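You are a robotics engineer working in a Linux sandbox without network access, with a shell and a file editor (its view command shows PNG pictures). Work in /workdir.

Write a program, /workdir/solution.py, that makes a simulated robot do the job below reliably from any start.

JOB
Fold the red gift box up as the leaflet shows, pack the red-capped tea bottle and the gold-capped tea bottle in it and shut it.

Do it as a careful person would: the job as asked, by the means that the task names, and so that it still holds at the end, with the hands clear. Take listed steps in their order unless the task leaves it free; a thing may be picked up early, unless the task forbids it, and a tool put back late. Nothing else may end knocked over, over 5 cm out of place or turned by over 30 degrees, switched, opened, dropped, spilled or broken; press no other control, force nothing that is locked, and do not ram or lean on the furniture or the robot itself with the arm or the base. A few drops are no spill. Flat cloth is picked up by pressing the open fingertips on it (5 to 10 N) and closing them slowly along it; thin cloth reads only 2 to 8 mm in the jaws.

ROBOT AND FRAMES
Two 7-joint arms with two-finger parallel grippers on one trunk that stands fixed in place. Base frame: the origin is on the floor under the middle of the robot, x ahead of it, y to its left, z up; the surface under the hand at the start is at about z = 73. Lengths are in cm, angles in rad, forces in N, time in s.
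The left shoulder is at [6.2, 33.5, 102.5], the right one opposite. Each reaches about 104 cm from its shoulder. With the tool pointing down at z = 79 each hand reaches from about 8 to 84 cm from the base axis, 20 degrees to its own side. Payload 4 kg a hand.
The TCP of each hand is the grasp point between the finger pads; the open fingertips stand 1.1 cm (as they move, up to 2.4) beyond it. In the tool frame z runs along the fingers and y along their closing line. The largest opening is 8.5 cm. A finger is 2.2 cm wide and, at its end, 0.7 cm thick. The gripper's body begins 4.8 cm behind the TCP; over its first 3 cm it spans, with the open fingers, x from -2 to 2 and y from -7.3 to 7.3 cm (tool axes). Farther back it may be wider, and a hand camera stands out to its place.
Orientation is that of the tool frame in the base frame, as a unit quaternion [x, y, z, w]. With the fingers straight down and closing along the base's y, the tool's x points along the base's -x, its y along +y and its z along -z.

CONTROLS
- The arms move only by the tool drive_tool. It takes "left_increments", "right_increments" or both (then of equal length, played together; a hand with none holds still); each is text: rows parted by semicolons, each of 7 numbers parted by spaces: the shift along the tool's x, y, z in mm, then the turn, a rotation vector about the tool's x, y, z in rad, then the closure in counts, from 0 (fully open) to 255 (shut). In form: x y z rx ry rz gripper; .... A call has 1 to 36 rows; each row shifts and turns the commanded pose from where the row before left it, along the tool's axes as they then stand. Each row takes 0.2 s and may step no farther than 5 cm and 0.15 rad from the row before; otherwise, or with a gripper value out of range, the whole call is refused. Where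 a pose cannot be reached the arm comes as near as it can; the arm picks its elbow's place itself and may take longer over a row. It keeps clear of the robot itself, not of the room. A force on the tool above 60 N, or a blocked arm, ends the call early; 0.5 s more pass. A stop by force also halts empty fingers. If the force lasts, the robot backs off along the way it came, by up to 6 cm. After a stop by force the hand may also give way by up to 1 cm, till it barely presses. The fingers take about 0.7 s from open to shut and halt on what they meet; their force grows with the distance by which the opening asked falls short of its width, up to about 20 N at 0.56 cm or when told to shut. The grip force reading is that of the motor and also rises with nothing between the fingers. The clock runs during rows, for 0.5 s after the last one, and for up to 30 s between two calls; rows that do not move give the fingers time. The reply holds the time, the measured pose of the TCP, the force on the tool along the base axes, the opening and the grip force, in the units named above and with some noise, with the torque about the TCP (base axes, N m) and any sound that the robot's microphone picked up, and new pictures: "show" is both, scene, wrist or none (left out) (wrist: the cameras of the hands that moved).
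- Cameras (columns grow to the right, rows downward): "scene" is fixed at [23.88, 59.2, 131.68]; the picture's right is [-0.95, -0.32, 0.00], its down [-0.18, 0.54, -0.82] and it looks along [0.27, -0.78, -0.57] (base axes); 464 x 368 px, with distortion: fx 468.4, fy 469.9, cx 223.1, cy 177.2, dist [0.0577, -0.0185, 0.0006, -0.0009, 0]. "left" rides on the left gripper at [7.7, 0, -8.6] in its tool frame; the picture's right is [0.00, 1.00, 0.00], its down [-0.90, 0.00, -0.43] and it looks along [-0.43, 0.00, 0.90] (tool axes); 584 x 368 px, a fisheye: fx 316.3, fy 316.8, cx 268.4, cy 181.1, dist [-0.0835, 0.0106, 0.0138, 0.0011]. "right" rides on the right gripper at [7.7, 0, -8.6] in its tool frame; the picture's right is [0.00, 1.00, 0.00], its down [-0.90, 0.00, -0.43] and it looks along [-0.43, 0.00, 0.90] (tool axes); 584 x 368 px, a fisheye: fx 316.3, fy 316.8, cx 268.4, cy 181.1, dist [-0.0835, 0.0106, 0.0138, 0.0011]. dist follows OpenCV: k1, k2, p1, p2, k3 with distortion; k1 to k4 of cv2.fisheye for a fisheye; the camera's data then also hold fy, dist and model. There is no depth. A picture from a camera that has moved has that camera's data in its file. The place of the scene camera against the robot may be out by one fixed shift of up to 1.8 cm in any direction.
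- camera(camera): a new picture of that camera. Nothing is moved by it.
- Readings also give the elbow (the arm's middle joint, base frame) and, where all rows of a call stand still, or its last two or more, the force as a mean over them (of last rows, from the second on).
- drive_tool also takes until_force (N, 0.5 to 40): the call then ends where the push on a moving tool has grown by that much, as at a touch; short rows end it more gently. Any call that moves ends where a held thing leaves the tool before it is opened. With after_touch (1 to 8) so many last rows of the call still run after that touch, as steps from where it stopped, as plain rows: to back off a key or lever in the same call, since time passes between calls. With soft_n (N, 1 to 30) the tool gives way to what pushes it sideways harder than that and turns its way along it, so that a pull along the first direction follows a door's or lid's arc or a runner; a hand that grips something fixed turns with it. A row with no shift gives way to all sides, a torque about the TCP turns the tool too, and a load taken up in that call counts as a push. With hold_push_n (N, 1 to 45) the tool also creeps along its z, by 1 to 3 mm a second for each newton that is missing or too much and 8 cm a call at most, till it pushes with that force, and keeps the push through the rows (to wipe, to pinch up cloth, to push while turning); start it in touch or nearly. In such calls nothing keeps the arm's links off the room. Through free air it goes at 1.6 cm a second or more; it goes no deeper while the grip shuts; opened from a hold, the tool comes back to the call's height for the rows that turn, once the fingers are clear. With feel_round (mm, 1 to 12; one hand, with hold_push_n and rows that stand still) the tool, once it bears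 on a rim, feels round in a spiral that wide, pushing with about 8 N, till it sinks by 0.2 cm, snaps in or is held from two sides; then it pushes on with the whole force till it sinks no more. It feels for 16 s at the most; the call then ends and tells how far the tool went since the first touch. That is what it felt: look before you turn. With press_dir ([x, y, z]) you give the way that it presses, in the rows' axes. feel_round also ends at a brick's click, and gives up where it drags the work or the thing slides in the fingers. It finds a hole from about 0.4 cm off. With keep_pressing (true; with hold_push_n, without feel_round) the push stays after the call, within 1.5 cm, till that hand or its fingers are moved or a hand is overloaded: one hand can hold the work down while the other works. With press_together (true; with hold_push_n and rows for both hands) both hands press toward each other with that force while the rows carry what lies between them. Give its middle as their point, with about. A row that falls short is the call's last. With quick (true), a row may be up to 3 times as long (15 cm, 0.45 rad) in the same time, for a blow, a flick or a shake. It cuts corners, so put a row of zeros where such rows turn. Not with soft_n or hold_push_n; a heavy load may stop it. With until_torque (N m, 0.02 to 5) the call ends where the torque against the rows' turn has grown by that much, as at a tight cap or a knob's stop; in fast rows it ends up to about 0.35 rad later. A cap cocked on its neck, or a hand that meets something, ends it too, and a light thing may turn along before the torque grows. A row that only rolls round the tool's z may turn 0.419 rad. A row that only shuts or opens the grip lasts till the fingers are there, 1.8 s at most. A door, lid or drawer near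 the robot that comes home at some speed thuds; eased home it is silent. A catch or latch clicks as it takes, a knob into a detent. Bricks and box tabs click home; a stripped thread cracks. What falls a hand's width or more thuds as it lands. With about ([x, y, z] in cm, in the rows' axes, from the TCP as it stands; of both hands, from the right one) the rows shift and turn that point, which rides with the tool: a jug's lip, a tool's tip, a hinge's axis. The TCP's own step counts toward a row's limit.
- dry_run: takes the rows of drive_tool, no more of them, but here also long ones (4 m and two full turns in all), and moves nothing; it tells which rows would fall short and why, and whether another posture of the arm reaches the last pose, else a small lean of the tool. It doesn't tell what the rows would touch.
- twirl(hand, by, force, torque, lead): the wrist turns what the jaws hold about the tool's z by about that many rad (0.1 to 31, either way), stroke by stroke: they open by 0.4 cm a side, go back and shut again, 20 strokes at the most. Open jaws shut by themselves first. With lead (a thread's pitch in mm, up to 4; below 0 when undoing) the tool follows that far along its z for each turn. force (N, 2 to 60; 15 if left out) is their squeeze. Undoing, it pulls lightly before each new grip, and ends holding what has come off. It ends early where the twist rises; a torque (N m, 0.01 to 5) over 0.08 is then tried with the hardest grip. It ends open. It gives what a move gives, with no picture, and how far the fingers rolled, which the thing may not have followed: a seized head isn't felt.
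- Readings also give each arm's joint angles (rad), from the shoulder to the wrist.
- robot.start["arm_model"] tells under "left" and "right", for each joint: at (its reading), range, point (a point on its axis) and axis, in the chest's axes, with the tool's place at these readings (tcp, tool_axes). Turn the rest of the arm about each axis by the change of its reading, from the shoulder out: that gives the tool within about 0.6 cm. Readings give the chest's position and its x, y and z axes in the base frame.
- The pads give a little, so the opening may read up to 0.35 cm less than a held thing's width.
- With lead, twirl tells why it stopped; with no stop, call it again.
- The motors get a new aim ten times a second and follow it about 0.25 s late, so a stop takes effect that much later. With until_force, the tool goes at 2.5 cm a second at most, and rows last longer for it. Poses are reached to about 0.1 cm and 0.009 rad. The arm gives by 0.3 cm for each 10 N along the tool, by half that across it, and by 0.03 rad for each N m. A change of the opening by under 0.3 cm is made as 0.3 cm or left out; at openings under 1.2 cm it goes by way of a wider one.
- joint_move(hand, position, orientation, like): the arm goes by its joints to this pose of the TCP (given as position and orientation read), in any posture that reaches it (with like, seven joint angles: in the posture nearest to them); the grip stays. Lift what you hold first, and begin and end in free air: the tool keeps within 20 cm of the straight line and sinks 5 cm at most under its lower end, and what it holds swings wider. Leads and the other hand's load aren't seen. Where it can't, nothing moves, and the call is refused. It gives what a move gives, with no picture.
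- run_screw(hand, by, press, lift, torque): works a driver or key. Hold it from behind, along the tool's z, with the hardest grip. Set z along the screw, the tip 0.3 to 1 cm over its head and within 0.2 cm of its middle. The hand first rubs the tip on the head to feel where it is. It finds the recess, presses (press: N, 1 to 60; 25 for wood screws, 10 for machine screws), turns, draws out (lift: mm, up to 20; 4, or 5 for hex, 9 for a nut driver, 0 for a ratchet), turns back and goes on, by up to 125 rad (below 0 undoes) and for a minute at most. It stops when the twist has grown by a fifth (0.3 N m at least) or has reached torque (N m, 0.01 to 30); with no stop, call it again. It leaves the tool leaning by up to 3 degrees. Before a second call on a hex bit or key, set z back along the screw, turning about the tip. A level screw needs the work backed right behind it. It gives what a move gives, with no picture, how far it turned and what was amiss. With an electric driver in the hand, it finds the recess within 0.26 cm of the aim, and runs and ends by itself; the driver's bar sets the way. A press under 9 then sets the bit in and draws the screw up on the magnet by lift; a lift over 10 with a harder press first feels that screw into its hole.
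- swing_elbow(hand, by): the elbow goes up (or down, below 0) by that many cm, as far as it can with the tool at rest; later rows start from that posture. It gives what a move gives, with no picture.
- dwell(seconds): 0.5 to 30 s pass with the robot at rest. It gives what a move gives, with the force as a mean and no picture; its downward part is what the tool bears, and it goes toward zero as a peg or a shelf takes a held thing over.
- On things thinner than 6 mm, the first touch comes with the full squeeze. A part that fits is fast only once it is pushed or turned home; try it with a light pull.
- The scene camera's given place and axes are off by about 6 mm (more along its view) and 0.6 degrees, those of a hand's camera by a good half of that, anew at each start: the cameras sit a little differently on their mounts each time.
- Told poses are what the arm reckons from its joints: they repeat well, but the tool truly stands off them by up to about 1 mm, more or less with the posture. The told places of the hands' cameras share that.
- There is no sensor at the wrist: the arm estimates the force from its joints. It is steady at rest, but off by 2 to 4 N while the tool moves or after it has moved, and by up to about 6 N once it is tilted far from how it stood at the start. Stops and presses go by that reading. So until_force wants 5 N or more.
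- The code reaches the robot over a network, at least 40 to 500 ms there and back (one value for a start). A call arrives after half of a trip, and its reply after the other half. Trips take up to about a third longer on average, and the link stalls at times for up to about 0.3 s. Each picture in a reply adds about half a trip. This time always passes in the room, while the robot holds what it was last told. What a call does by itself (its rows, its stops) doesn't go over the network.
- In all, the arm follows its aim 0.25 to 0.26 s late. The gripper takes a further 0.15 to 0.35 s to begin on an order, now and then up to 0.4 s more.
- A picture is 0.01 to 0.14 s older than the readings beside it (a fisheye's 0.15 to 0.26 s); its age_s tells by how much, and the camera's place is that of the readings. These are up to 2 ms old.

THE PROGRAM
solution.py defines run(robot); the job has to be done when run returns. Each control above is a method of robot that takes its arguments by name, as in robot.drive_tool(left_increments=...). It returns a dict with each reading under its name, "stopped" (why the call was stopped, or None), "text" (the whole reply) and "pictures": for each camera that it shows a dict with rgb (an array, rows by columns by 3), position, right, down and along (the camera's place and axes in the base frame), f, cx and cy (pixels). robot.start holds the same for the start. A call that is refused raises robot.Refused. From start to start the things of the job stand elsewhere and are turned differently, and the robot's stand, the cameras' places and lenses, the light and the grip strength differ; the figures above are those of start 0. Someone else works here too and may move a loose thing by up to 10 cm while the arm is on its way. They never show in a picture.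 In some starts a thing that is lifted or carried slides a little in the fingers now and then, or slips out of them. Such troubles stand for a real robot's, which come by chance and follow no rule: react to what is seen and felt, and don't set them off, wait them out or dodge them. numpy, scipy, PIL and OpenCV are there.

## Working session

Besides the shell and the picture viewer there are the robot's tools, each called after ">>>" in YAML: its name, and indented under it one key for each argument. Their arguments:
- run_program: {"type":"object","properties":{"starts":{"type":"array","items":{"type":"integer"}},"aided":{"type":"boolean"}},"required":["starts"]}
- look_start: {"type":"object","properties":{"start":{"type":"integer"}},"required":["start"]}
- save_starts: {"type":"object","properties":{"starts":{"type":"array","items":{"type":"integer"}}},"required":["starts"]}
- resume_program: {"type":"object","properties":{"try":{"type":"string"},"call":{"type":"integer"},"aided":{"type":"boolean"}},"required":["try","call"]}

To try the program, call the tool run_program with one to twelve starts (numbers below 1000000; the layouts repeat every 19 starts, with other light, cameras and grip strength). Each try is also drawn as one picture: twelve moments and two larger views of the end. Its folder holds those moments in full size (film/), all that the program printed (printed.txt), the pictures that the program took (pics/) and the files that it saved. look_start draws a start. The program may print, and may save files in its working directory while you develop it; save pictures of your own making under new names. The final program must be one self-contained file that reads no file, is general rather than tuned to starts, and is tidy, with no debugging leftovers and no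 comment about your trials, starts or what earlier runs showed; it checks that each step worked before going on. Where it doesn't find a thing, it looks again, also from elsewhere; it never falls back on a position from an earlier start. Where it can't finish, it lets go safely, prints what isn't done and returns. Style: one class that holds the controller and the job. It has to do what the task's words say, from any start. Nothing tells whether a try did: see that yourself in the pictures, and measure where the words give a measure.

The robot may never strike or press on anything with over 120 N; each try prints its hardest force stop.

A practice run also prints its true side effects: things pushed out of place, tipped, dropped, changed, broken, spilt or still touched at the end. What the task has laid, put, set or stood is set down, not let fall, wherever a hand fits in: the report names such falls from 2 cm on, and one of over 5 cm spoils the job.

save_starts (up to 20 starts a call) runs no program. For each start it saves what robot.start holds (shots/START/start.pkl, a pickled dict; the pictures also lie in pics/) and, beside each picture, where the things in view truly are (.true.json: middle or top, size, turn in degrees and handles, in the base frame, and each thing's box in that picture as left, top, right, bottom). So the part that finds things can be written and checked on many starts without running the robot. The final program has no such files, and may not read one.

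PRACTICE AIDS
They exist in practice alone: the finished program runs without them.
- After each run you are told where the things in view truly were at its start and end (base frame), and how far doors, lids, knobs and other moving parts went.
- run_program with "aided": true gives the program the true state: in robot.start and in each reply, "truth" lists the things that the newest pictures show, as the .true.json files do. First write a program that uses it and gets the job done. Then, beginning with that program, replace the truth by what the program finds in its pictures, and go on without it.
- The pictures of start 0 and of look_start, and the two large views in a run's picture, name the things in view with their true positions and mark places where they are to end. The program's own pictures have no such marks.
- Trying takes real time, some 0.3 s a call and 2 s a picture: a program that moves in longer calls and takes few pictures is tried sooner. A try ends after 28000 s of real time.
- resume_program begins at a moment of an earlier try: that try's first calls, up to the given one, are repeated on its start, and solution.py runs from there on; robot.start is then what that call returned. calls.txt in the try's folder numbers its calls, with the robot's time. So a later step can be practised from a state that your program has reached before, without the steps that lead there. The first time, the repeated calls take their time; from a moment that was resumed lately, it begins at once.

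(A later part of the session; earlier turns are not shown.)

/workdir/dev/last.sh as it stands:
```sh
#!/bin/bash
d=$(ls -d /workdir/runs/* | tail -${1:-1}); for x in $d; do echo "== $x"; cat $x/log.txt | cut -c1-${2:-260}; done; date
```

>>> resume_program:
  try: "023_start5"
  call: 110
  aided: true

```text
start 5: the program ran to its end; ended at 491 s after 73 calls; force stops 3, the hardest at 82 N; side effects: none; picture: runs/025_start5/film.png
truly, at the start (base frame, cm): red gift box middle [44.6, -0.3, 73.1], turned -62.0 degrees; red-capped tea bottle middle [37.5, 29.9, 80.3], turned -120.0 degrees; red gift box inside top [45.0, -0.1, 73.3], turned -62.0 degrees; gold-capped tea bottle middle [44.8, -33.6, 80.3], turned 114.0 degrees; gold bottle cap middle [44.8, -33.6, 87.2], turned 114.0 degrees; red bottle cap middle [37.5, 29.9, 87.2], turned -120.0 degrees; red gift box right inner wall middle [54.2, -18.2, 73.1], turned to 0.0 degrees (shut 90.0, open 0.0); red gift box right wall top middle [52.5, -15.0, 73.1], turned to 0.0 degrees (shut 90.0, open 0.0); red gift box left back ear middle [47.5, 15.2, 73.1], turned to 0.0 degrees (shut 90.0, open 0.0); red gift box left lid wing middle [57.0, 18.9, 73.1], turned to 0.0 degrees (shut 90.0, open 0.0); red gift box right outer wall middle [50.8, -11.8, 73.1], turned to 0.0 degrees (shut 90.0, open 0.0); red gift box right front ear middle [41.7, -15.9, 73.1], turned to -0.0 degrees (shut 90.0, open 0.0); red gift box back wall middle [53.5, 4.4, 73.1], turned to -0.0 degrees (shut 90.0, open 0.0); red gift box lid middle [62.2, 9.1, 73.1], turned to -0.0 degrees (shut 90.0, open 0.0); red gift box left outer wall middle [38.4, 11.1, 73.1], turned to 0.0 degrees (shut 90.0, open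 0.0); red gift box left wall top middle [36.7, 14.4, 73.1], turned to 0.0 degrees (shut 90.0, open 0.0)
truly, at the end (base frame, cm): red gift box middle [49.1, 0.2, 73.2], turned -81.0 degrees; red-capped tea bottle middle [60.1, 43.1, 80.3], turned -120.0 degrees; red gift box inside top [49.5, 0.3, 73.3], turned -81.0 degrees; gold-capped tea bottle middle [59.9, -43.1, 80.3], turned 114.0 degrees; red gift box front wall middle [41.3, -1.0, 76.3], turned to 70.2 degrees (shut 90.0, open 0.0); red gift box right inner wall middle [50.7, -10.6, 80.9], turned to 92.5 degrees (shut 90.0, open 0.0); red gift box right wall top middle [51.1, -13.3, 79.0], turned to 1.5 degrees (shut 90.0, open 0.0); red gift box left front ear middle [39.5, 11.2, 76.2], turned to -1.4 degrees (shut 90.0, open 0.0); red gift box back wall middle [58.5, 1.6, 75.0], turned to 32.6 degrees (shut 90.0, open 0.0); red gift box right front ear middle [45.6, -9.8, 77.2], turned to 89.1 degrees (shut 90.0, open 0.0); red gift box left lid wing middle [64.4, 11.0, 82.4], turned to 92.6 degrees (shut 90.0, open 0.0); red gift box left outer wall middle [47.1, 13.1, 73.2], turned to 0.0 degrees (shut 90.0, open 0.0); red gift box right back ear middle [58.2, -8.1, 77.4], turned to 85.4 degrees (shut 90.0, open 0.0); red gift box left back ear middle [56.6, 13.8, 74.8], turned to -1.5 degrees (shut 90.0, open 0.0); red gift box right outer wall middle [50.8, -11.2, 75.9], turned to 55.6 degrees (shut 90.0, open 0.0); red gift box lid middle [66.8, 2.9, 80.2], turned to -1.1 degrees (shut 90.0, open 0.0)
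truly, parts that move: red gift box right inner wall turns from 90 (shut) to 0 (open) degrees: 0 at the start, 0 to 154.7 on the way, 92.5 at the end; red gift box right wall top turns from 90 (shut) to 0 (open) degrees: 0 at the start, -3.8 to 13.7 on the way, 1.5 at the end; red gift box left back ear turns from 90 (shut) to 0 (open) degrees: 0 at the start, -2 to 0 on the way, -1.5 at the end; red gift box left lid wing turns from 90 (shut) to 0 (open) degrees: 0 at the start, 0 to 92.9 on the way, 92.6 at the end; red gift box right outer wall turns from 90 (shut) to 0 (open) degrees: 0 at the start, 0 to 97.8 on the way, 55.6 at the end; red gift box right front ear turns from 90 (shut) to 0 (open) degrees: -0 at the start, -0 to 152.1 on the way, 89.1 at the end; red gift box back wall turns from 90 (shut) to 0 (open) degrees: -0 at the start, -0 to 74.5 on the way, 32.6 at the end; red gift box lid turns from 90 (shut) to 0 (open) degrees: -0 at the start, -1.1 to -0 on the way, -1.1 at the end
```

```bash
/workdir/dev/last.sh
```

```text
== /workdir/runs/025_start5
[4 291s] hold L(-3.0 -0.4 0.6) F(-3 -8 28) o6.3 | @50.0,-0.2,-90 Lbear=-0.5 Lwing=93 Rbear=-0.5 bwall=68 fwall=75
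[6 297s] 90 R(10.4 2.7 3.7) F(3 1 0) | @50.1,-0.2,-90 Rbear=90 Rtop=0.8 Rwing=94 bwall=74
[8 307s] over R(5.1 4.9 3.1) F(2 -1 2) | Rbear=153 bwall=66
[9 310s] rest R(15.1 3.7 12.3) F(2 0 0) | Rbear=90
[11 317s] 90 R(10.4 -2.4 3.3) F(2 -0 0) | Rfear=90 fwall=84
[13 327s] over R(5.2 -4.5 2.9) F(1 1 1) | Rfear=152 fwall=69
[14 329s] rest R(15.3 -3.3 12.1) F(2 1 0) | Rfear=89
[20 342s] hold R(3.0 -0.3 0.5) F(5 -3 28) o6.3 | 
[22 348s] 90 L(-10.4 2.7 3.6) F(2 -3 1) | @48.8,-0.6,-81 Lbear=-1.6 bwall=33
[24 358s] over L(-5.1 4.9 3.1) F(1 -1 0) | @48.9,-0.6,-81 lid=-1.1
[25 361s] rest L(-15.1 3.6 12.5) F(1 -3 0) | 
[27 367s] 90 L(-10.3 -2.4 3.4) F(1 -4 1) | Lfear=-1.4
[29 377s] over L(-5.1 -4.7 2.9) F(1 -3 1) | 
[30 379s] rest L(-15.2 -3.4 12.2) F(1 -1 1) | 
[33 382s] ears L(-15.8 0.3 12.1) F(2 -3 1) R(2.6 0.3 14.6) F(0 1 1) o6.1 | 
[36 394s] hold L(12.0 0.2 0.3) F(-6 -3 22) o7.3 | 
   joints [0.841, 1.054, 0.161, 1.117, -0.222, 0.949, -2.36] [-0.447, 0.728, -0.97, 1.587, 0.635, 1.171, -2.073] [30.79, 6.09, 123.21] [30.49, -45.68, 134.2]
[39 400s] nudge R(24.6 0.0 0.4) F(14 0 2) | Rin=2.2 Rtop=2.2
[40 402s] off R(25.6 -0.0 0.4) F(-0 0 0) | Rin=1.1 Rtop=1.1
[41 404s] push R(24.6 0.0 -0.0) F(17 1 2) | 
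[42 407s] lift20 R(24.0 0.1 2.5) F(14 1 4) | @48.9,-0.5,-81 Rin=13 Rtop=12
[43 410s] lift40 R(22.0 0.0 4.6) F(5 2 4) | Rin=40 Rtop=14
[45 419s] over R(14.9 0.0 5.5) F(3 -1 1) | @48.9,-0.6,-81 Rin=105 Rtop=11
[46 423s] rest R(27.9 0.0 16.0) F(0 0 1) | Rin=59 Rtop=2.9
[51 435s] hold L(-3.5 -0.4 0.5) F(-7 -4 28) o6.3 | 
[54 448s] over R(11.5 -0.1 1.8) F(3 -0 3) | Rin=155 Rtop=11
[55 450s] rest R(19.4 0.0 3.0) F(2 0 1) | Rin=91 Rtop=3.0
[56 454s] push R(18.2 -0.0 0.0) F(16 1 3) | Rin=105
[57 458s] 45 R(15.4 0.0 5.7) F(13 -2 13) | Rin=95 Rout=50 Rtop=4.7
[59 466s] up R(10.2 0.1 7.0) F(2 -5 30) | Rbear=98 Rfear=100 Rin=89 Rout=94 Rtop=-3.8
[60 468s] rest R(25.0 -0.0 9.0) F(-0 1 -0) | Rbear=90 Rfear=89 Rout=40 Rtop=-1.1
[61 472s] open R(10.7 -1.0 7.2) F(2 -1 0) | Rout=46
[62 475s] 90 R(6.8 -1.1 7.8) F(4 1 -0) | Rbear=94 Rfear=90 Rin=88 Rout=90
   joints [0.182, 0.846, -0.421, 1.827, 0.15, 0.337, 0.833] [-0.642, 1.229, -1.176, 2.056, 1.264, 0.26, -1.119] [36.92, 27.9, 130.51] [37.0, -57.32, 117.11]
[63 477s] roll90 R(7.1 -1.1 6.1) F(2 -1 3) o5.9 | Rbear=99 Rfear=104 Rout=96 Rtop=0.9 fwall=68
[64 478s] roll105 R(6.9 -1.0 6.3) F(1 -4 18) o5.5 | Rbear=101 Rfear=107 Rin=86 Rout=97 Rtop=4.2
[65 480s] roll120 R(6.7 -1.0 6.6) F(1 -9 32) o5.1 | Rfear=108 bwall=32 fwall=69
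[66 482s] roll150 R(6.6 -1.0 6.9) F(-5 -15 56) o4.8 | Rfear=110 Rin=87
   ! stopped in row 2 (right hand): the force on the tool passed its limit at 65 N (the readings are from after the stop); the commanded pose is now the measured one
[67 483s] roll170 R(6.9 -0.8 7.3) F(5 -0 9) o4.1 | @49.1,-0.4,-81 Rin=89 Rtop=1.9
   ! stopped in row 8 (right hand): the force on the tool passed its limit at 71 N (the readings are from after the stop); the commanded pose is now the measured one
[68 485s] squeeze R(6.9 -0.7 7.5) F(5 -3 11) o3.3 | @49.2,-0.1,-81 Rbear=99 Rin=91 Rtop=-0.2 fwall=70
   joints [0.185, 0.843, -0.421, 1.824, 0.152, 0.339, 0.831] [0.962, 0.606, 0.429, 2.32, 0.134, -0.361, -0.668] [36.79, 27.9, 130.6] [20.3, -13.5, 136.89]
   ! stopped in row 3 (right hand): the force on the tool passed its limit at 82 N (the readings are from after the stop); the commanded pose is now the measured one
[69 486s] open R(6.9 -0.5 7.7) F(3 -3 10) o2.4 | @49.2,0.2,-81 Rfear=112 Rin=89 Rout=98 Rtop=2.1
[71 489s] done R(21.9 -4.0 18.0) F(-0 1 1) o3.0 | @49.1,0.2,-81 Rbear=85 Rfear=89 Rin=92 Rout=56 Rtop=1.5
[73 491s] end L(-2.6 -0.5 16.1) F(0 -3 -0) o6.0 R(22.7 -4.3 18.0) F(0 1 2) o3.0 | 
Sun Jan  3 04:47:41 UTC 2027
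```

```bash
cd /workdir; ls dev; cat dev/lib0.py; cat dev/mk.sh; cat dev/last.sh; cat dev/r.py
```

```text
cam.py
crease.py
e1.py
job.py
kin.py
last.sh
lay.py
lib0.py
mk.sh
mont.py
r.py
sim.py
st_back.pkl
t1.py
t2.py
t3.py
import numpy as np, cv2, time, re
from scipy.spatial.transform import Rotation as Rot
np.set_printoptions(precision=2,suppress=True,linewidth=200)
HANDS=('left','right')
def unit(v): v=np.asarray(v,float); return v/np.linalg.norm(v)
def frame(z,y):
    z=unit(z); y=np.asarray(y,float); y=unit(y-z*(y@z)); return np.column_stack([np.cross(y,z),y,z])
def framex(z,x):
    z=unit(z); x=np.asarray(x,float); x=unit(x-z*(x@z)); return np.column_stack([x,np.cross(z,x),z])
def rot(ax,deg): return Rot.from_rotvec(unit(ax)*np.radians(deg)).as_matrix()
def reach(op): return 1.1-4.4+np.sqrt(5.75**2-(op/2-0.56)**2)
def counts(op): return int(np.clip(round(255*(1-op/8.52)),0,255))
SH={'red gift box ':'','left ':'L','right ':'R','front ':'f','back ':'b','outer wall':'out','inner wall':'in','wall top':'top','lid wing':'wing',' flap':''}
def log(*a):
    with open('log.txt','a') as f: print(*a,file=f)
class Base:
    def __init__(s,robot):
        s.r=robot; s.last=robot.start; s.grip={h:counts(s.last[h+'_opening']) for h in HANDS}
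        for h in HANDS:
            if s.grip[h]>235: s.grip[h]=255
            if s.grip[h]<5: s.grip[h]=0
        s.cmd={h:s.pose(h) for h in HANDS}; s.n=0; s.carrying=False
        s.O=np.array([0,0,73.]); s.B=np.eye(3)
    def truebox(s):
        for t in s.last.get('truth',[]):
            if t['name']=='red gift box':
                s.O=np.array([t['centre'][0],t['centre'][1],73.]); s.B=rot([0,0,1],t['yaw'])
    def pose(s,h):
        return np.array(s.last[h+'_position'],float),Rot.from_quat(s.last[h+'_orientation']).as_matrix()
    def tip(s,h):
        p,R=s.pose(h); return s.B.T@(p+R[:,2]*reach(s.last[h+'_opening'])-s.O)
    def force(s,h): return s.B.T@np.array(s.last[h+'_contact_force'])
    def K(s,tip,R,op=0,off=(0,0,0)):
        """key: fingertip middle (plus off, tool axes) at tip, box frame"""
        Rw=s.B@R; return (s.O+s.B@np.asarray(tip,float)-Rw@(np.array(off,float)+[0,0,reach(op)]),Rw,counts(op))
    def drive(s,left=None,right=None,step=4,turn=.14,still=0,**kw):
        keys={h:k for h,k in zip(HANDS,(left,right)) if k is not None}
        keys={h:(k if isinstance(k,list) else [k]) for h,k in keys.items()}
        m=max(len(k) for k in keys.values()); cur={h:s.cmd[h] for h in keys}; dense={h:[] for h in keys}
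        for i in range(m):
            tg={h:k[min(i,len(k)-1)] for h,k in keys.items()}; n=1; rv={}
            for h in keys:
                rv[h]=Rot.from_matrix(cur[h][1].T@tg[h][1]).as_rotvec()
                n=max(n,int(np.ceil(np.linalg.norm(tg[h][0]-cur[h][0])/step-1e-6)),int(np.ceil(np.linalg.norm(rv[h])/turn-1e-6)))
            for h in keys:
                for j in range(1,n+1):
                    dense[h].append((cur[h][0]+(tg[h][0]-cur[h][0])*j/n,cur[h][1]@Rot.from_rotvec(rv[h]*j/n).as_matrix(),tg[h][2]))
                cur[h]=tg[h][:2]
        for h in keys: dense[h]+=[dense[h][-1]]*still
        N=len(dense[h]); i=0
        while i<N:
            args={}
            for h in keys:
                p,R=s.origin(h); rows=[]
                for q,Q,g in dense[h][i:i+36]:
                    rows.append(' '.join('%.4f'%v for v in list(R.T@(q-p)*10)+list(Rot.from_matrix(R.T@Q).as_rotvec()))+' %d'%g); p,R=q,Q
                args[h+'_increments']='; '.join(rows); s.cmd[h]=(p,R); s.grip[h]=g
            k=dict(kw)
            if i+36<N: k.pop('show',None)
            s.last=s.r.drive_tool(**args,**k); s.n+=1; i+=36
            lost='left the tool' in (s.last['stopped'] or '')
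            for l in s.last['text'].split('\n'):
                if not l.startswith(('left_','right_','clock','chest','left joints allow','right joints allow','stops so far')) and not (lost and not s.carrying): log('   !',l[:250])
            if s.last['stopped'] or any(a in kw for a in ('hold_push_n','soft_n')):
                for h in keys: s.cmd[h]=s.pose(h)
            if 'out of reach' in s.last['text']: s.say('ABORT'); s.joints(); raise SystemError('reach')
            if lost and not s.carrying:
                row=i-36+int(re.search(r'row (\d+)',s.last['text']).group(1))-1
                return s.drive(**{h:dense[h][row:] for h in keys},step=step,turn=turn,**kw)
            if s.last['stopped']: break
        return s.last
    def origin(s,h): return s.cmd[h]
    def sync(s,h): s.cmd[h]=s.pose(h)
    def joints(s): log('   joints',s.last['left_joint angles'],s.last['right_joint angles'],s.last['left_elbow'],s.last['right_elbow'])
    def home(s):
        for h,sg in (('left',1),('right',-1)):
            R=framex(DOWN,[1,0,0]); p=np.array([45,30*sg,105.])
            s.last=s.r.joint_move(hand=h,position=list(p),orientation=list(Rot.from_matrix(R).as_quat()),like=[-.2,.4,-.4,1.5,.15,1.3,-.5]); s.n+=1
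            s.cmd[h]=(p,R); s.say('home',[h])
        s.joints()
    def angles(s):
        out=[]; seen=s.__dict__.setdefault('seen',{})
        for t in s.last.get('truth',[]):
            n=t['name']
            if 'now' in t and 'gift' in n:
                for a,b in SH.items(): n=n.replace(a,b)
                if abs(t['now']-seen.get(n,0))>(0.4 if abs(t['now'])<5 else .9): out.append(('%s=%.0f' if abs(t['now'])>10 else '%s=%.1f')%(n,t['now'])); seen[n]=t['now']
            elif n=='red gift box':
                x='@%.1f,%.1f,%.0f%s'%(*t['centre'][:2],t['yaw'],' t%.0f'%t['tilt'] if t['tilt']>.5 else '')
                if x!=seen.get('box'): out.append(x); seen['box']=x
        return ' '.join(sorted(out))
    def say(s,tag='',hands=HANDS):
        log('[%d %.0fs]'%(s.n,s.last['clock']),tag,' '.join('%s(%.1f %.1f %.1f) F(%.0f %.0f %.0f)%s'%(h[0].upper(),*s.tip(h),*s.force(h),' o%.1f'%s.last[h+'_opening'] if .1<s.last[h+'_opening']<8.3 else '') for h in hands),'|',s.angles())
    def snap(s,cam='scene'):
        r=s.r.camera(camera=cam); s.n+=1
        s.last={**s.last,**r}; return r['pictures'][cam]
DOWN=[0,0,-1]

def H(psi,z=DOWN):
    """tool x heading psi (deg, from +v towards -u), then leaned so that the fingers point along z"""
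    R=rot([0,0,1],psi)@framex(DOWN,[0,1,0]); z=unit(z); ax=np.cross(DOWN,z)
    if np.linalg.norm(ax)<1e-9: return R
    return rot(ax,np.degrees(np.arccos(-z[2])))@R
def lean(deg,u,v):
    d=unit([u,v,0]); return d*np.sin(np.radians(deg))+np.array(DOWN)*np.cos(np.radians(deg))
#!/bin/bash
cd /workdir; cat dev/lib0.py dev/job.py dev/r.py > solution.py; python3 -m py_compile solution.py
#!/bin/bash
d=$(ls -d /workdir/runs/* | tail -${1:-1}); for x in $d; do echo "== $x"; cat $x/log.txt | cut -c1-${2:-260}; done; date
def run(robot):
    j=Job(robot); j.look(); j.ears(1); j.look(); j.ears(-1); j.look(); j.say('ears'); j.side(1); j.look(); j.say('end')
```

```bash
cd /workdir; cat dev/job.py
```

```text
MID=.14
X,Y,Z=np.eye(3)
SIDE={1:'right',-1:'left'}
def hinge(P,pivot,axis,deg):
    """fold the point P[0] and the directions P[1:]"""
    M=rot(axis,deg); P=np.array(P,float)@M.T; P[0]+=np.array(pivot)-M@pivot; return P
def tips(op): return np.array([(a*1.1,b*(op/2+.72),0) for a in(-1,1) for b in(-1,1)]+[(a*.7,b*(op/2+1.3),-.55) for a in(-1,1) for b in(-1,1)])
def wrap(a): return (a+180)%360-180
def tilt(u,v):
    """direction of the fingers when the hand stands off by u, v for each cm of height"""
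    return unit([-u,-v,-1])
class Job(Base):
    def shot(s,tag='',views=None):
        if type(s.r).__name__=='Sim': s.r.snap(tag,views)
    def wait(s,t): s.last=s.r.dwell(seconds=t); s.n+=1
    def look(s):
        s.snap('scene'); s.truebox()
    def yaw(s): return np.degrees(np.arctan2(s.B[1,0],s.B[0,0]))
    def touch(s,p,n,R,press=0):
        """shut fingertips against the face through p with outward normal n"""
        return s.K(p+n*(-(tips(0)@R.T@n).min()-press),R)
    def rest(s,h):
        g=1 if h=='right' else -1
        return (np.array([45,-30*g,105.]),framex(DOWN,[1,0,0]),255)
    def up(s,h,z=22):
        p,R=s.cmd[h]; return (np.array([p[0],p[1],max(p[2],73+z)]),R,s.grip[h])
    def hold(s,h,at,R,op,push=1.6,via=()):
        low=-(tips(op)@R.T)[:,2].min()
        P=lambda z:s.K([*at,.28+low+z],R,op)
        s.drive(**{h:[*via,P(12),P(1.5)]},still=1); s.drive(**{h:P(-push)},step=.6,still=1); s.say('hold',[h])
        return P
    def prise(s,h,pivot,inward,radius,R,top=55,pre=1.3,nudge=.4):
        """raise a flap by its free edge"""
        pivot=np.array([*pivot,MID]); d=np.array([*inward,0.]); axis=np.cross(Z,d)
        def key(a,pre,dz=0):
            edge=pivot+rot(axis,a)@(-d*radius-Z*MID)
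            return s.K(edge+d*(pre-1.1)+Z*dz,R)
        first=np.degrees(nudge/radius)
        s.drive(**{h:[key(0,-1.3,8),key(0,-1.3,1)]},still=1)
        s.drive(**{h:[key(0,-1.2,.3),key(0,-1,-.15),key(0,pre-.3,-.12)]},step=.5,still=2)
        s.drive(**{h:key(first,pre-.3)},step=.3,still=2); s.say('nudge',[h])
        s.drive(**{h:key(first,-1)},step=1,still=1); s.say('off',[h])
        s.drive(**{h:[key(0,-1,-.15),key(0,pre,-.12)]},step=.5,still=2); s.say('push',[h])
        for lo,hi in ((0,top/2),(top/2,top)):
            s.drive(**{h:[key(a,pre) for a in np.linspace(lo,hi,7)[1:]]},step=.4,still=1); s.say('lift%d'%hi,[h])
    def flap(s,pivot,inward,R,r,outward=0):
        """keys for shut fingers on the outside of a flap that is hinged on the table"""
        pivot=np.array([*pivot,MID]); d=np.array([*inward,0.]); axis=np.cross(Z,d)
        return lambda a:s.touch(*hinge([pivot-d*r-Z*MID,-Z],pivot,axis,a),rot(axis,-outward*np.clip((a-85)/50,0,1))@R,.2)
    def crease(s,w,pivot,inward,radius,R,top,pre=1.3,outward=0):
        s.prise(w,pivot,inward,radius,R,pre=pre); s.shot('55')
        key=s.flap(pivot,inward,R,radius-1.4,outward)
        s.drive(**{w:[key(a) for a in np.linspace(85,top,7)]},step=.7); s.wait(6); s.say('over',[w]); s.shot('over')
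        out=np.array(pivot)-np.array(inward)*(radius-1)
        s.drive(**{w:[key(a) for a in np.linspace(top,80,5)[1:]]+[s.K([*out,6],R),s.K([*out,14],R)]},step=2); s.say('rest',[w])
    def front(s,g):
        w,h=SIDE[g],SIDE[-g]; Rh=H(0,lean(25,0,-1)); R=H(0); U=5*g
        s.drive(**{h:s.K([0,1.5,20],Rh,8.5),w:s.K([U+6*g,-16,22],R)})
        P=s.hold(h,(0,1.5),Rh,8.5)
        s.crease(w,(U,-6.7),(0,1),6.65,R,136)
        s.drive(**{w:s.K([U+6*g,-13,20],R)}); s.drive(**{h:[P(2),P(20),s.rest(h)]}); s.say('front done')
    def tuck(s):
        Rh=H(0,lean(30,0,1)); R=H(0); U=-4
        s.drive(left=s.K([U-8,30,14],R),right=s.K([8,8,20],Rh,8.5))
        P=s.hold('right',(2.5,18.3),Rh,8.5)
        s.crease('left',(U,26.45),(0,-1),6.05,R,175,outward=20)
        s.drive(left=s.K([-16,26,18],R),right=[P(2),P(14)])
    def wing(s,g):
        w,h=SIDE[g],SIDE[-g]; Rh=H(-90*g,lean(25,g,0)); R=H(-90*g)
        s.drive(**{w:s.K([17*g,21.5,16],R),h:s.K([-9*g,18,16],Rh,7)})
        P=s.hold(h,(-2*g,18.3),Rh,7)
        s.crease(w,(8.5*g,21.5),(-g,0),5.6,R,158,pre=1.1,outward=20)
        s.drive(**{h:[P(2),P(14)]})
    def carry(s,h,x,y,yaw):
        """slide the box by its front wall"""
        g=1 if h=='right' else -1; O0,y0=s.O.copy(),s.yaw(); turn=wrap(yaw-y0)
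        psi=min((90,-90),key=lambda p:max(abs(wrap(y0+t+90+p-35*g)) for t in (0,turn)))
        R=H(psi,lean(8,0,1)); K=lambda r,op:s.K(hinge([(5*g,-6.7-r,MID)],(0,-6.7,MID),-X,82)[0],R,op)
        s.drive(**{h:[K(16,4),K(8,4),K(3,4)]},still=1); s.drive(**{h:K(3,0)}); s.say('grip',[h])
        path=[]
        for t in np.linspace(0,1,9)[1:]:
            s.O=O0+t*(np.array([x,y,73])-O0); s.B=rot(Z,y0+t*turn); path.append(K(3,0))
        s.drive(**{h:path},step=1.5,turn=.06,still=1); s.say('moved',[h])
        s.drive(**{h:K(3,4)}); s.drive(**{h:K(16,4)}); s.look(); s.say('free',[h])
    def back(s):
        U=-2; Rh=H(0,lean(45,-1,0)); fold=lambda P,a:hinge(P,(0,6.7,MID),X,a)
        def grip(a,op,r=2.6):
            p=fold([(U,26.45,MID)],a)[0]; t=rot(X,8+.72*a)
            return s.K(p+t@Z*r,t@H(90),op)
        s.drive(left=grip(0,4,14),right=s.K([18,-1,18],Rh))
        s.drive(left=[grip(0,4,8),grip(0,4)],still=1); s.drive(left=grip(0,0)); s.say('grip',['left']); s.shot('grip')
        P=s.hold('right',(14,0),Rh,0)
        for lo,hi in ((0,25),(25,60)):
            s.drive(left=[grip(a,0) for a in np.linspace(lo,hi,6)[1:]],step=1.5,still=1); s.say('lift',['left'])
        s.shot('lifted'); s.wait(3)
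        s.drive(left=[grip(a,0) for a in (45,35,28)],step=2,still=1); s.drive(left=grip(28,4)); s.drive(left=grip(28,4,12)); s.say('let go',['left'])
        R=H(0); key=lambda a,r:s.touch(*fold([(U,6.7+r,0),-Z],a),R,0)
        s.drive(left=[s.K([U,24,22],R),s.K([U,28,18],R),s.K([U,28,2],R)]); s.shot('behind')
        edge=lambda a:s.K(fold([(U,26.6,0)],a)[0]+[0,.8,-3],R)
        s.drive(left=[edge(a) for a in (15,22,30,42,55,70,85)],step=1.5,still=1); s.say('85',['left']); s.shot('85')
        s.drive(left=[key(a,r) for a,r in ((105,17),(120,15),(130,12),(136,9))],step=1.5); s.wait(6); s.say('over',['left']); s.shot('over')
        s.drive(left=[key(a,r) for a,r in ((130,12),(120,15),(105,17),(90,17))]+[edge(70),edge(62)],step=2.5); s.say('back',['left'])
        s.drive(left=s.K([-22,18,24],R),right=[P(2),s.K([22,-1,18],Rh)]); s.drive(left=s.rest('left')); s.say('back done'); s.shot('done')
    def thing(s,name):
        return np.array([t['centre'] for t in s.last['truth'] if t['name']==name][0])
    def park(s,h,at,to):
        g=1 if h=='right' else -1
        def key(p,z,op):
            d=np.array(p[:2])-[6,-33.5*g]; R=H(-90,lean(np.clip((np.linalg.norm(d)-55)*1.5,0,45),1,0))
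            return (np.array([p[0],p[1],73+14.3+z])-R[:,2]*0.6,R,counts(op))
        s.drive(**{h:[key(at,12,8.5),key(at,5,8.5),key(at,0,8.5)]},still=1); s.drive(**{h:key(at,0,0)}); s.say('cap',[h])
        a=key(at,0,0); b=lambda z,op=0:(a[0]+[*(np.array(to)-at[:2]),z],a[1],counts(op))
        s.drive(**{h:[(a[0]+[0,0,.8],*a[1:]),b(.8)]},step=2,still=2); s.say('carried',[h])
        s.drive(**{h:b(0)},step=.4,still=1); s.drive(**{h:b(0,8.5)}); s.drive(**{h:b(14,8.5)})
    def ear(s,g,e,wall,top=160):
        w=SIDE[g]
        def key(a,off=0,up=0):
            p,n=hinge([(g*(9.3+4.8),e*(6.7+2.3),0),-Z],(g*9.3,0,MID),np.cross(Z,[-g,0,0]),a)
            p,n=hinge([p,n],(0,e*6.7,MID),np.cross(Z,[0,-e,0]),wall)
            at=lambda *v:np.interp(a,[0,90,155],v)
            R=H(-g*at(0,80,100 if e>0 else 80),tilt(g*at(.35,.65,.85),e*at(.22,.05,-.22)))
            return s.touch(p+Z*up,n,R,.1-off)
        s.drive(**{w:[key(0,2.5,10),key(0,1.5,0)]},still=1); s.shot('start')
        s.drive(**{w:[key(a) for a in np.linspace(0,90,7)]},step=.8); s.say('90',[w]); s.shot('90')
        s.drive(**{w:[key(a) for a in np.linspace(90,top,6)[1:]]},step=.8); s.wait(6); s.say('over',[w]); s.shot('over')
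        s.drive(**{w:[key(a) for a in np.linspace(top,85,5)[1:]]+[key(80,2),key(80,4,9)]},step=2); s.say('rest',[w])
    def ears(s,g):
        w,h=SIDE[g],SIDE[-g]; Rh=H(-90*g,lean(18,g,0))
        s.drive(**{w:s.K([20*g,0,22],H(-60*g,tilt(.3*g,0))),h:s.K([-9*g,-1,24],Rh,6)})
        P=s.hold(h,(-3*g,-.5),Rh,6)
        s.ear(g,1,74); s.ear(g,-1,78)
        s.drive(**{h:[P(2),P(14)]})
    def inner(s,g):
        w,h=SIDE[g],SIDE[-g]; Rh=H(90*g,lean(3,g,0)); R=H(-90*g)
        s.drive(**{w:s.K([27*g,0,16],R),h:[s.K([-2*g,-6,24],H(0),7),s.K([10*g,-2,16],Rh,7)]})
        P=s.hold(h,(11.9*g,0),Rh,7); s.joints()
        pivot=(16.6*g,0); s.prise(w,pivot,(-g,0),6.95,R,top=40); s.shot('40')
        key=lambda a:s.touch(*hinge([(g*22.1,0,0),-Z],(*pivot,MID),-g*Y,a),H(-90*g,lean(np.interp(a,[40,60,90,110],[0,15,35,42]),-g,0)),.2)
        s.drive(**{w:[key(a) for a in (60,75,90,100,112)]},step=.7); s.wait(5); s.say('over',[w]); s.shot('over')
        s.drive(**{w:[key(90),key(60),s.K([26*g,0,5],R),s.K([28*g,0,16],R)]},step=2); s.say('rest',[w])
        s.drive(**{h:[P(2),P(14)]})
    def outer(s,g):
        w,h=SIDE[g],SIDE[-g]; Rh=H(-90*g,lean(18,g,0)); R=H(-90*g)
        s.drive(**{h:[s.K([0,-6,24],H(0),6),s.K([-9*g,-2,24],Rh,6)]})
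        P=s.hold(h,(-3.5*g,-.5),Rh,6)
        key=lambda a:s.touch(*hinge([(g*21.8,0,0),-Z],(16.6*g,0,.14+.35*a/180),-g*Y,a),H(-90*g,lean(15,-g,0)),.2)
        s.drive(**{w:[s.K([25*g,0,4],R),key(50)]},still=1)
        s.drive(**{w:[key(a) for a in np.linspace(70,170,7)]},step=.8); s.wait(6); s.say('over',[w]); s.shot('over')
        s.drive(**{w:[key(a) for a in (150,125,100,85)]+[s.K([19.5*g,0,3],R)]},step=2); s.say('rest',[w])
        fold=lambda P,a:hinge(P,(9.62*g,0,MID),-g*Y,a)
        edge=lambda a,pre:s.K(fold([(16.85*g,0,0)],a)[0]+g*(1.1-pre)*X,R)
        s.drive(**{w:[edge(0,-1),edge(0,.9)]},step=.5,still=2); s.say('push',[w])
        s.drive(**{w:[edge(a,pre) for a,pre in ((8,1),(16,1),(24,1),(32,1),(45,1.2))]},step=.4,still=1); s.say('45',[w]); s.shot('45')
        push=lambda a:s.touch(*fold([(g*15,0,0),-Z],a),H(-90*g,lean(20,-g,0)),.2)
        s.drive(**{w:[push(a) for a in (62,76,90)]},step=.6); s.wait(5); s.say('up',[w]); s.shot('up')
        s.drive(**{w:[push(70),push(50),s.K([22*g,0,5],R),s.K([25*g,0,9],R)]},step=2); s.say('rest',[w])
        return P
    def roll(s,g):
        w=SIDE[g]; V=-1; fold=lambda P,a:hinge(P,(9.62*g,0,MID),-g*Y,a)
        def key(u,z,t,op,back=0):
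            return s.K([g*u,V,z],H(0,lean(t,-g,0))@rot(Y,back),op,off=(0,g*op/2,0))
        def wall(a,r,t,back=0):
            p=fold([(g*(9.62+r),0,0)],a)[0]; return key(g*p[0],p[2],t,8.5,back)
        def both(a,r,z,back):
            p=hinge([(8.93,0,6.85-r),-X],(8.93+.3,0,6.85),Y,180-a); q=p[0]+p[1]*MID
            d=np.array([9.7-q[0],q[2]-z]); return key(9.7,z,np.degrees(np.arctan2(d[1],d[0])),np.linalg.norm(d),back)
        s.drive(**{w:[key(26,7,45,8.5),key(19,3.6,50,8.5),wall(45,5.4,50)]},still=1); s.say('open',[w]); s.shot('open')
        s.drive(**{w:[wall(*a) for a in ((60,5.2,50,5),(75,5,48,10),(90,4.6,45,15))]},step=.7,still=1); s.say('90',[w]); s.shot('90'); s.joints()
        for a in ((90,4.6,4.4,22),(105,4.4,4.2,26),(120,4.2,4,30),(150,4,3.4,33),(170,4,3,33)):
            s.drive(**{w:both(*a)},step=.5,turn=.08,still=2); s.say('roll%d'%a[0],[w])
            if a[0] in(120,150): s.shot('roll%d'%a[0])
        R=H(0)@rot(Y,33)
        s.drive(**{w:s.K([9.28*g,V,2.6],R,0)},step=.5,still=3); s.say('squeeze',[w]); s.shot('squeeze'); s.joints()
        s.drive(**{w:s.K([9.28*g,V,2.6],R,3)},still=2); s.say('open',[w])
        s.drive(**{w:[s.K([9.28*g,V-2,9],R,3),s.K([22*g,-4,18],H(0),3)]}); s.say('done',[w])
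    def side(s,g):
        s.inner(g); P=s.outer(g); s.roll(g); s.drive(**{SIDE[-g]:[P(2),P(14)]})
```

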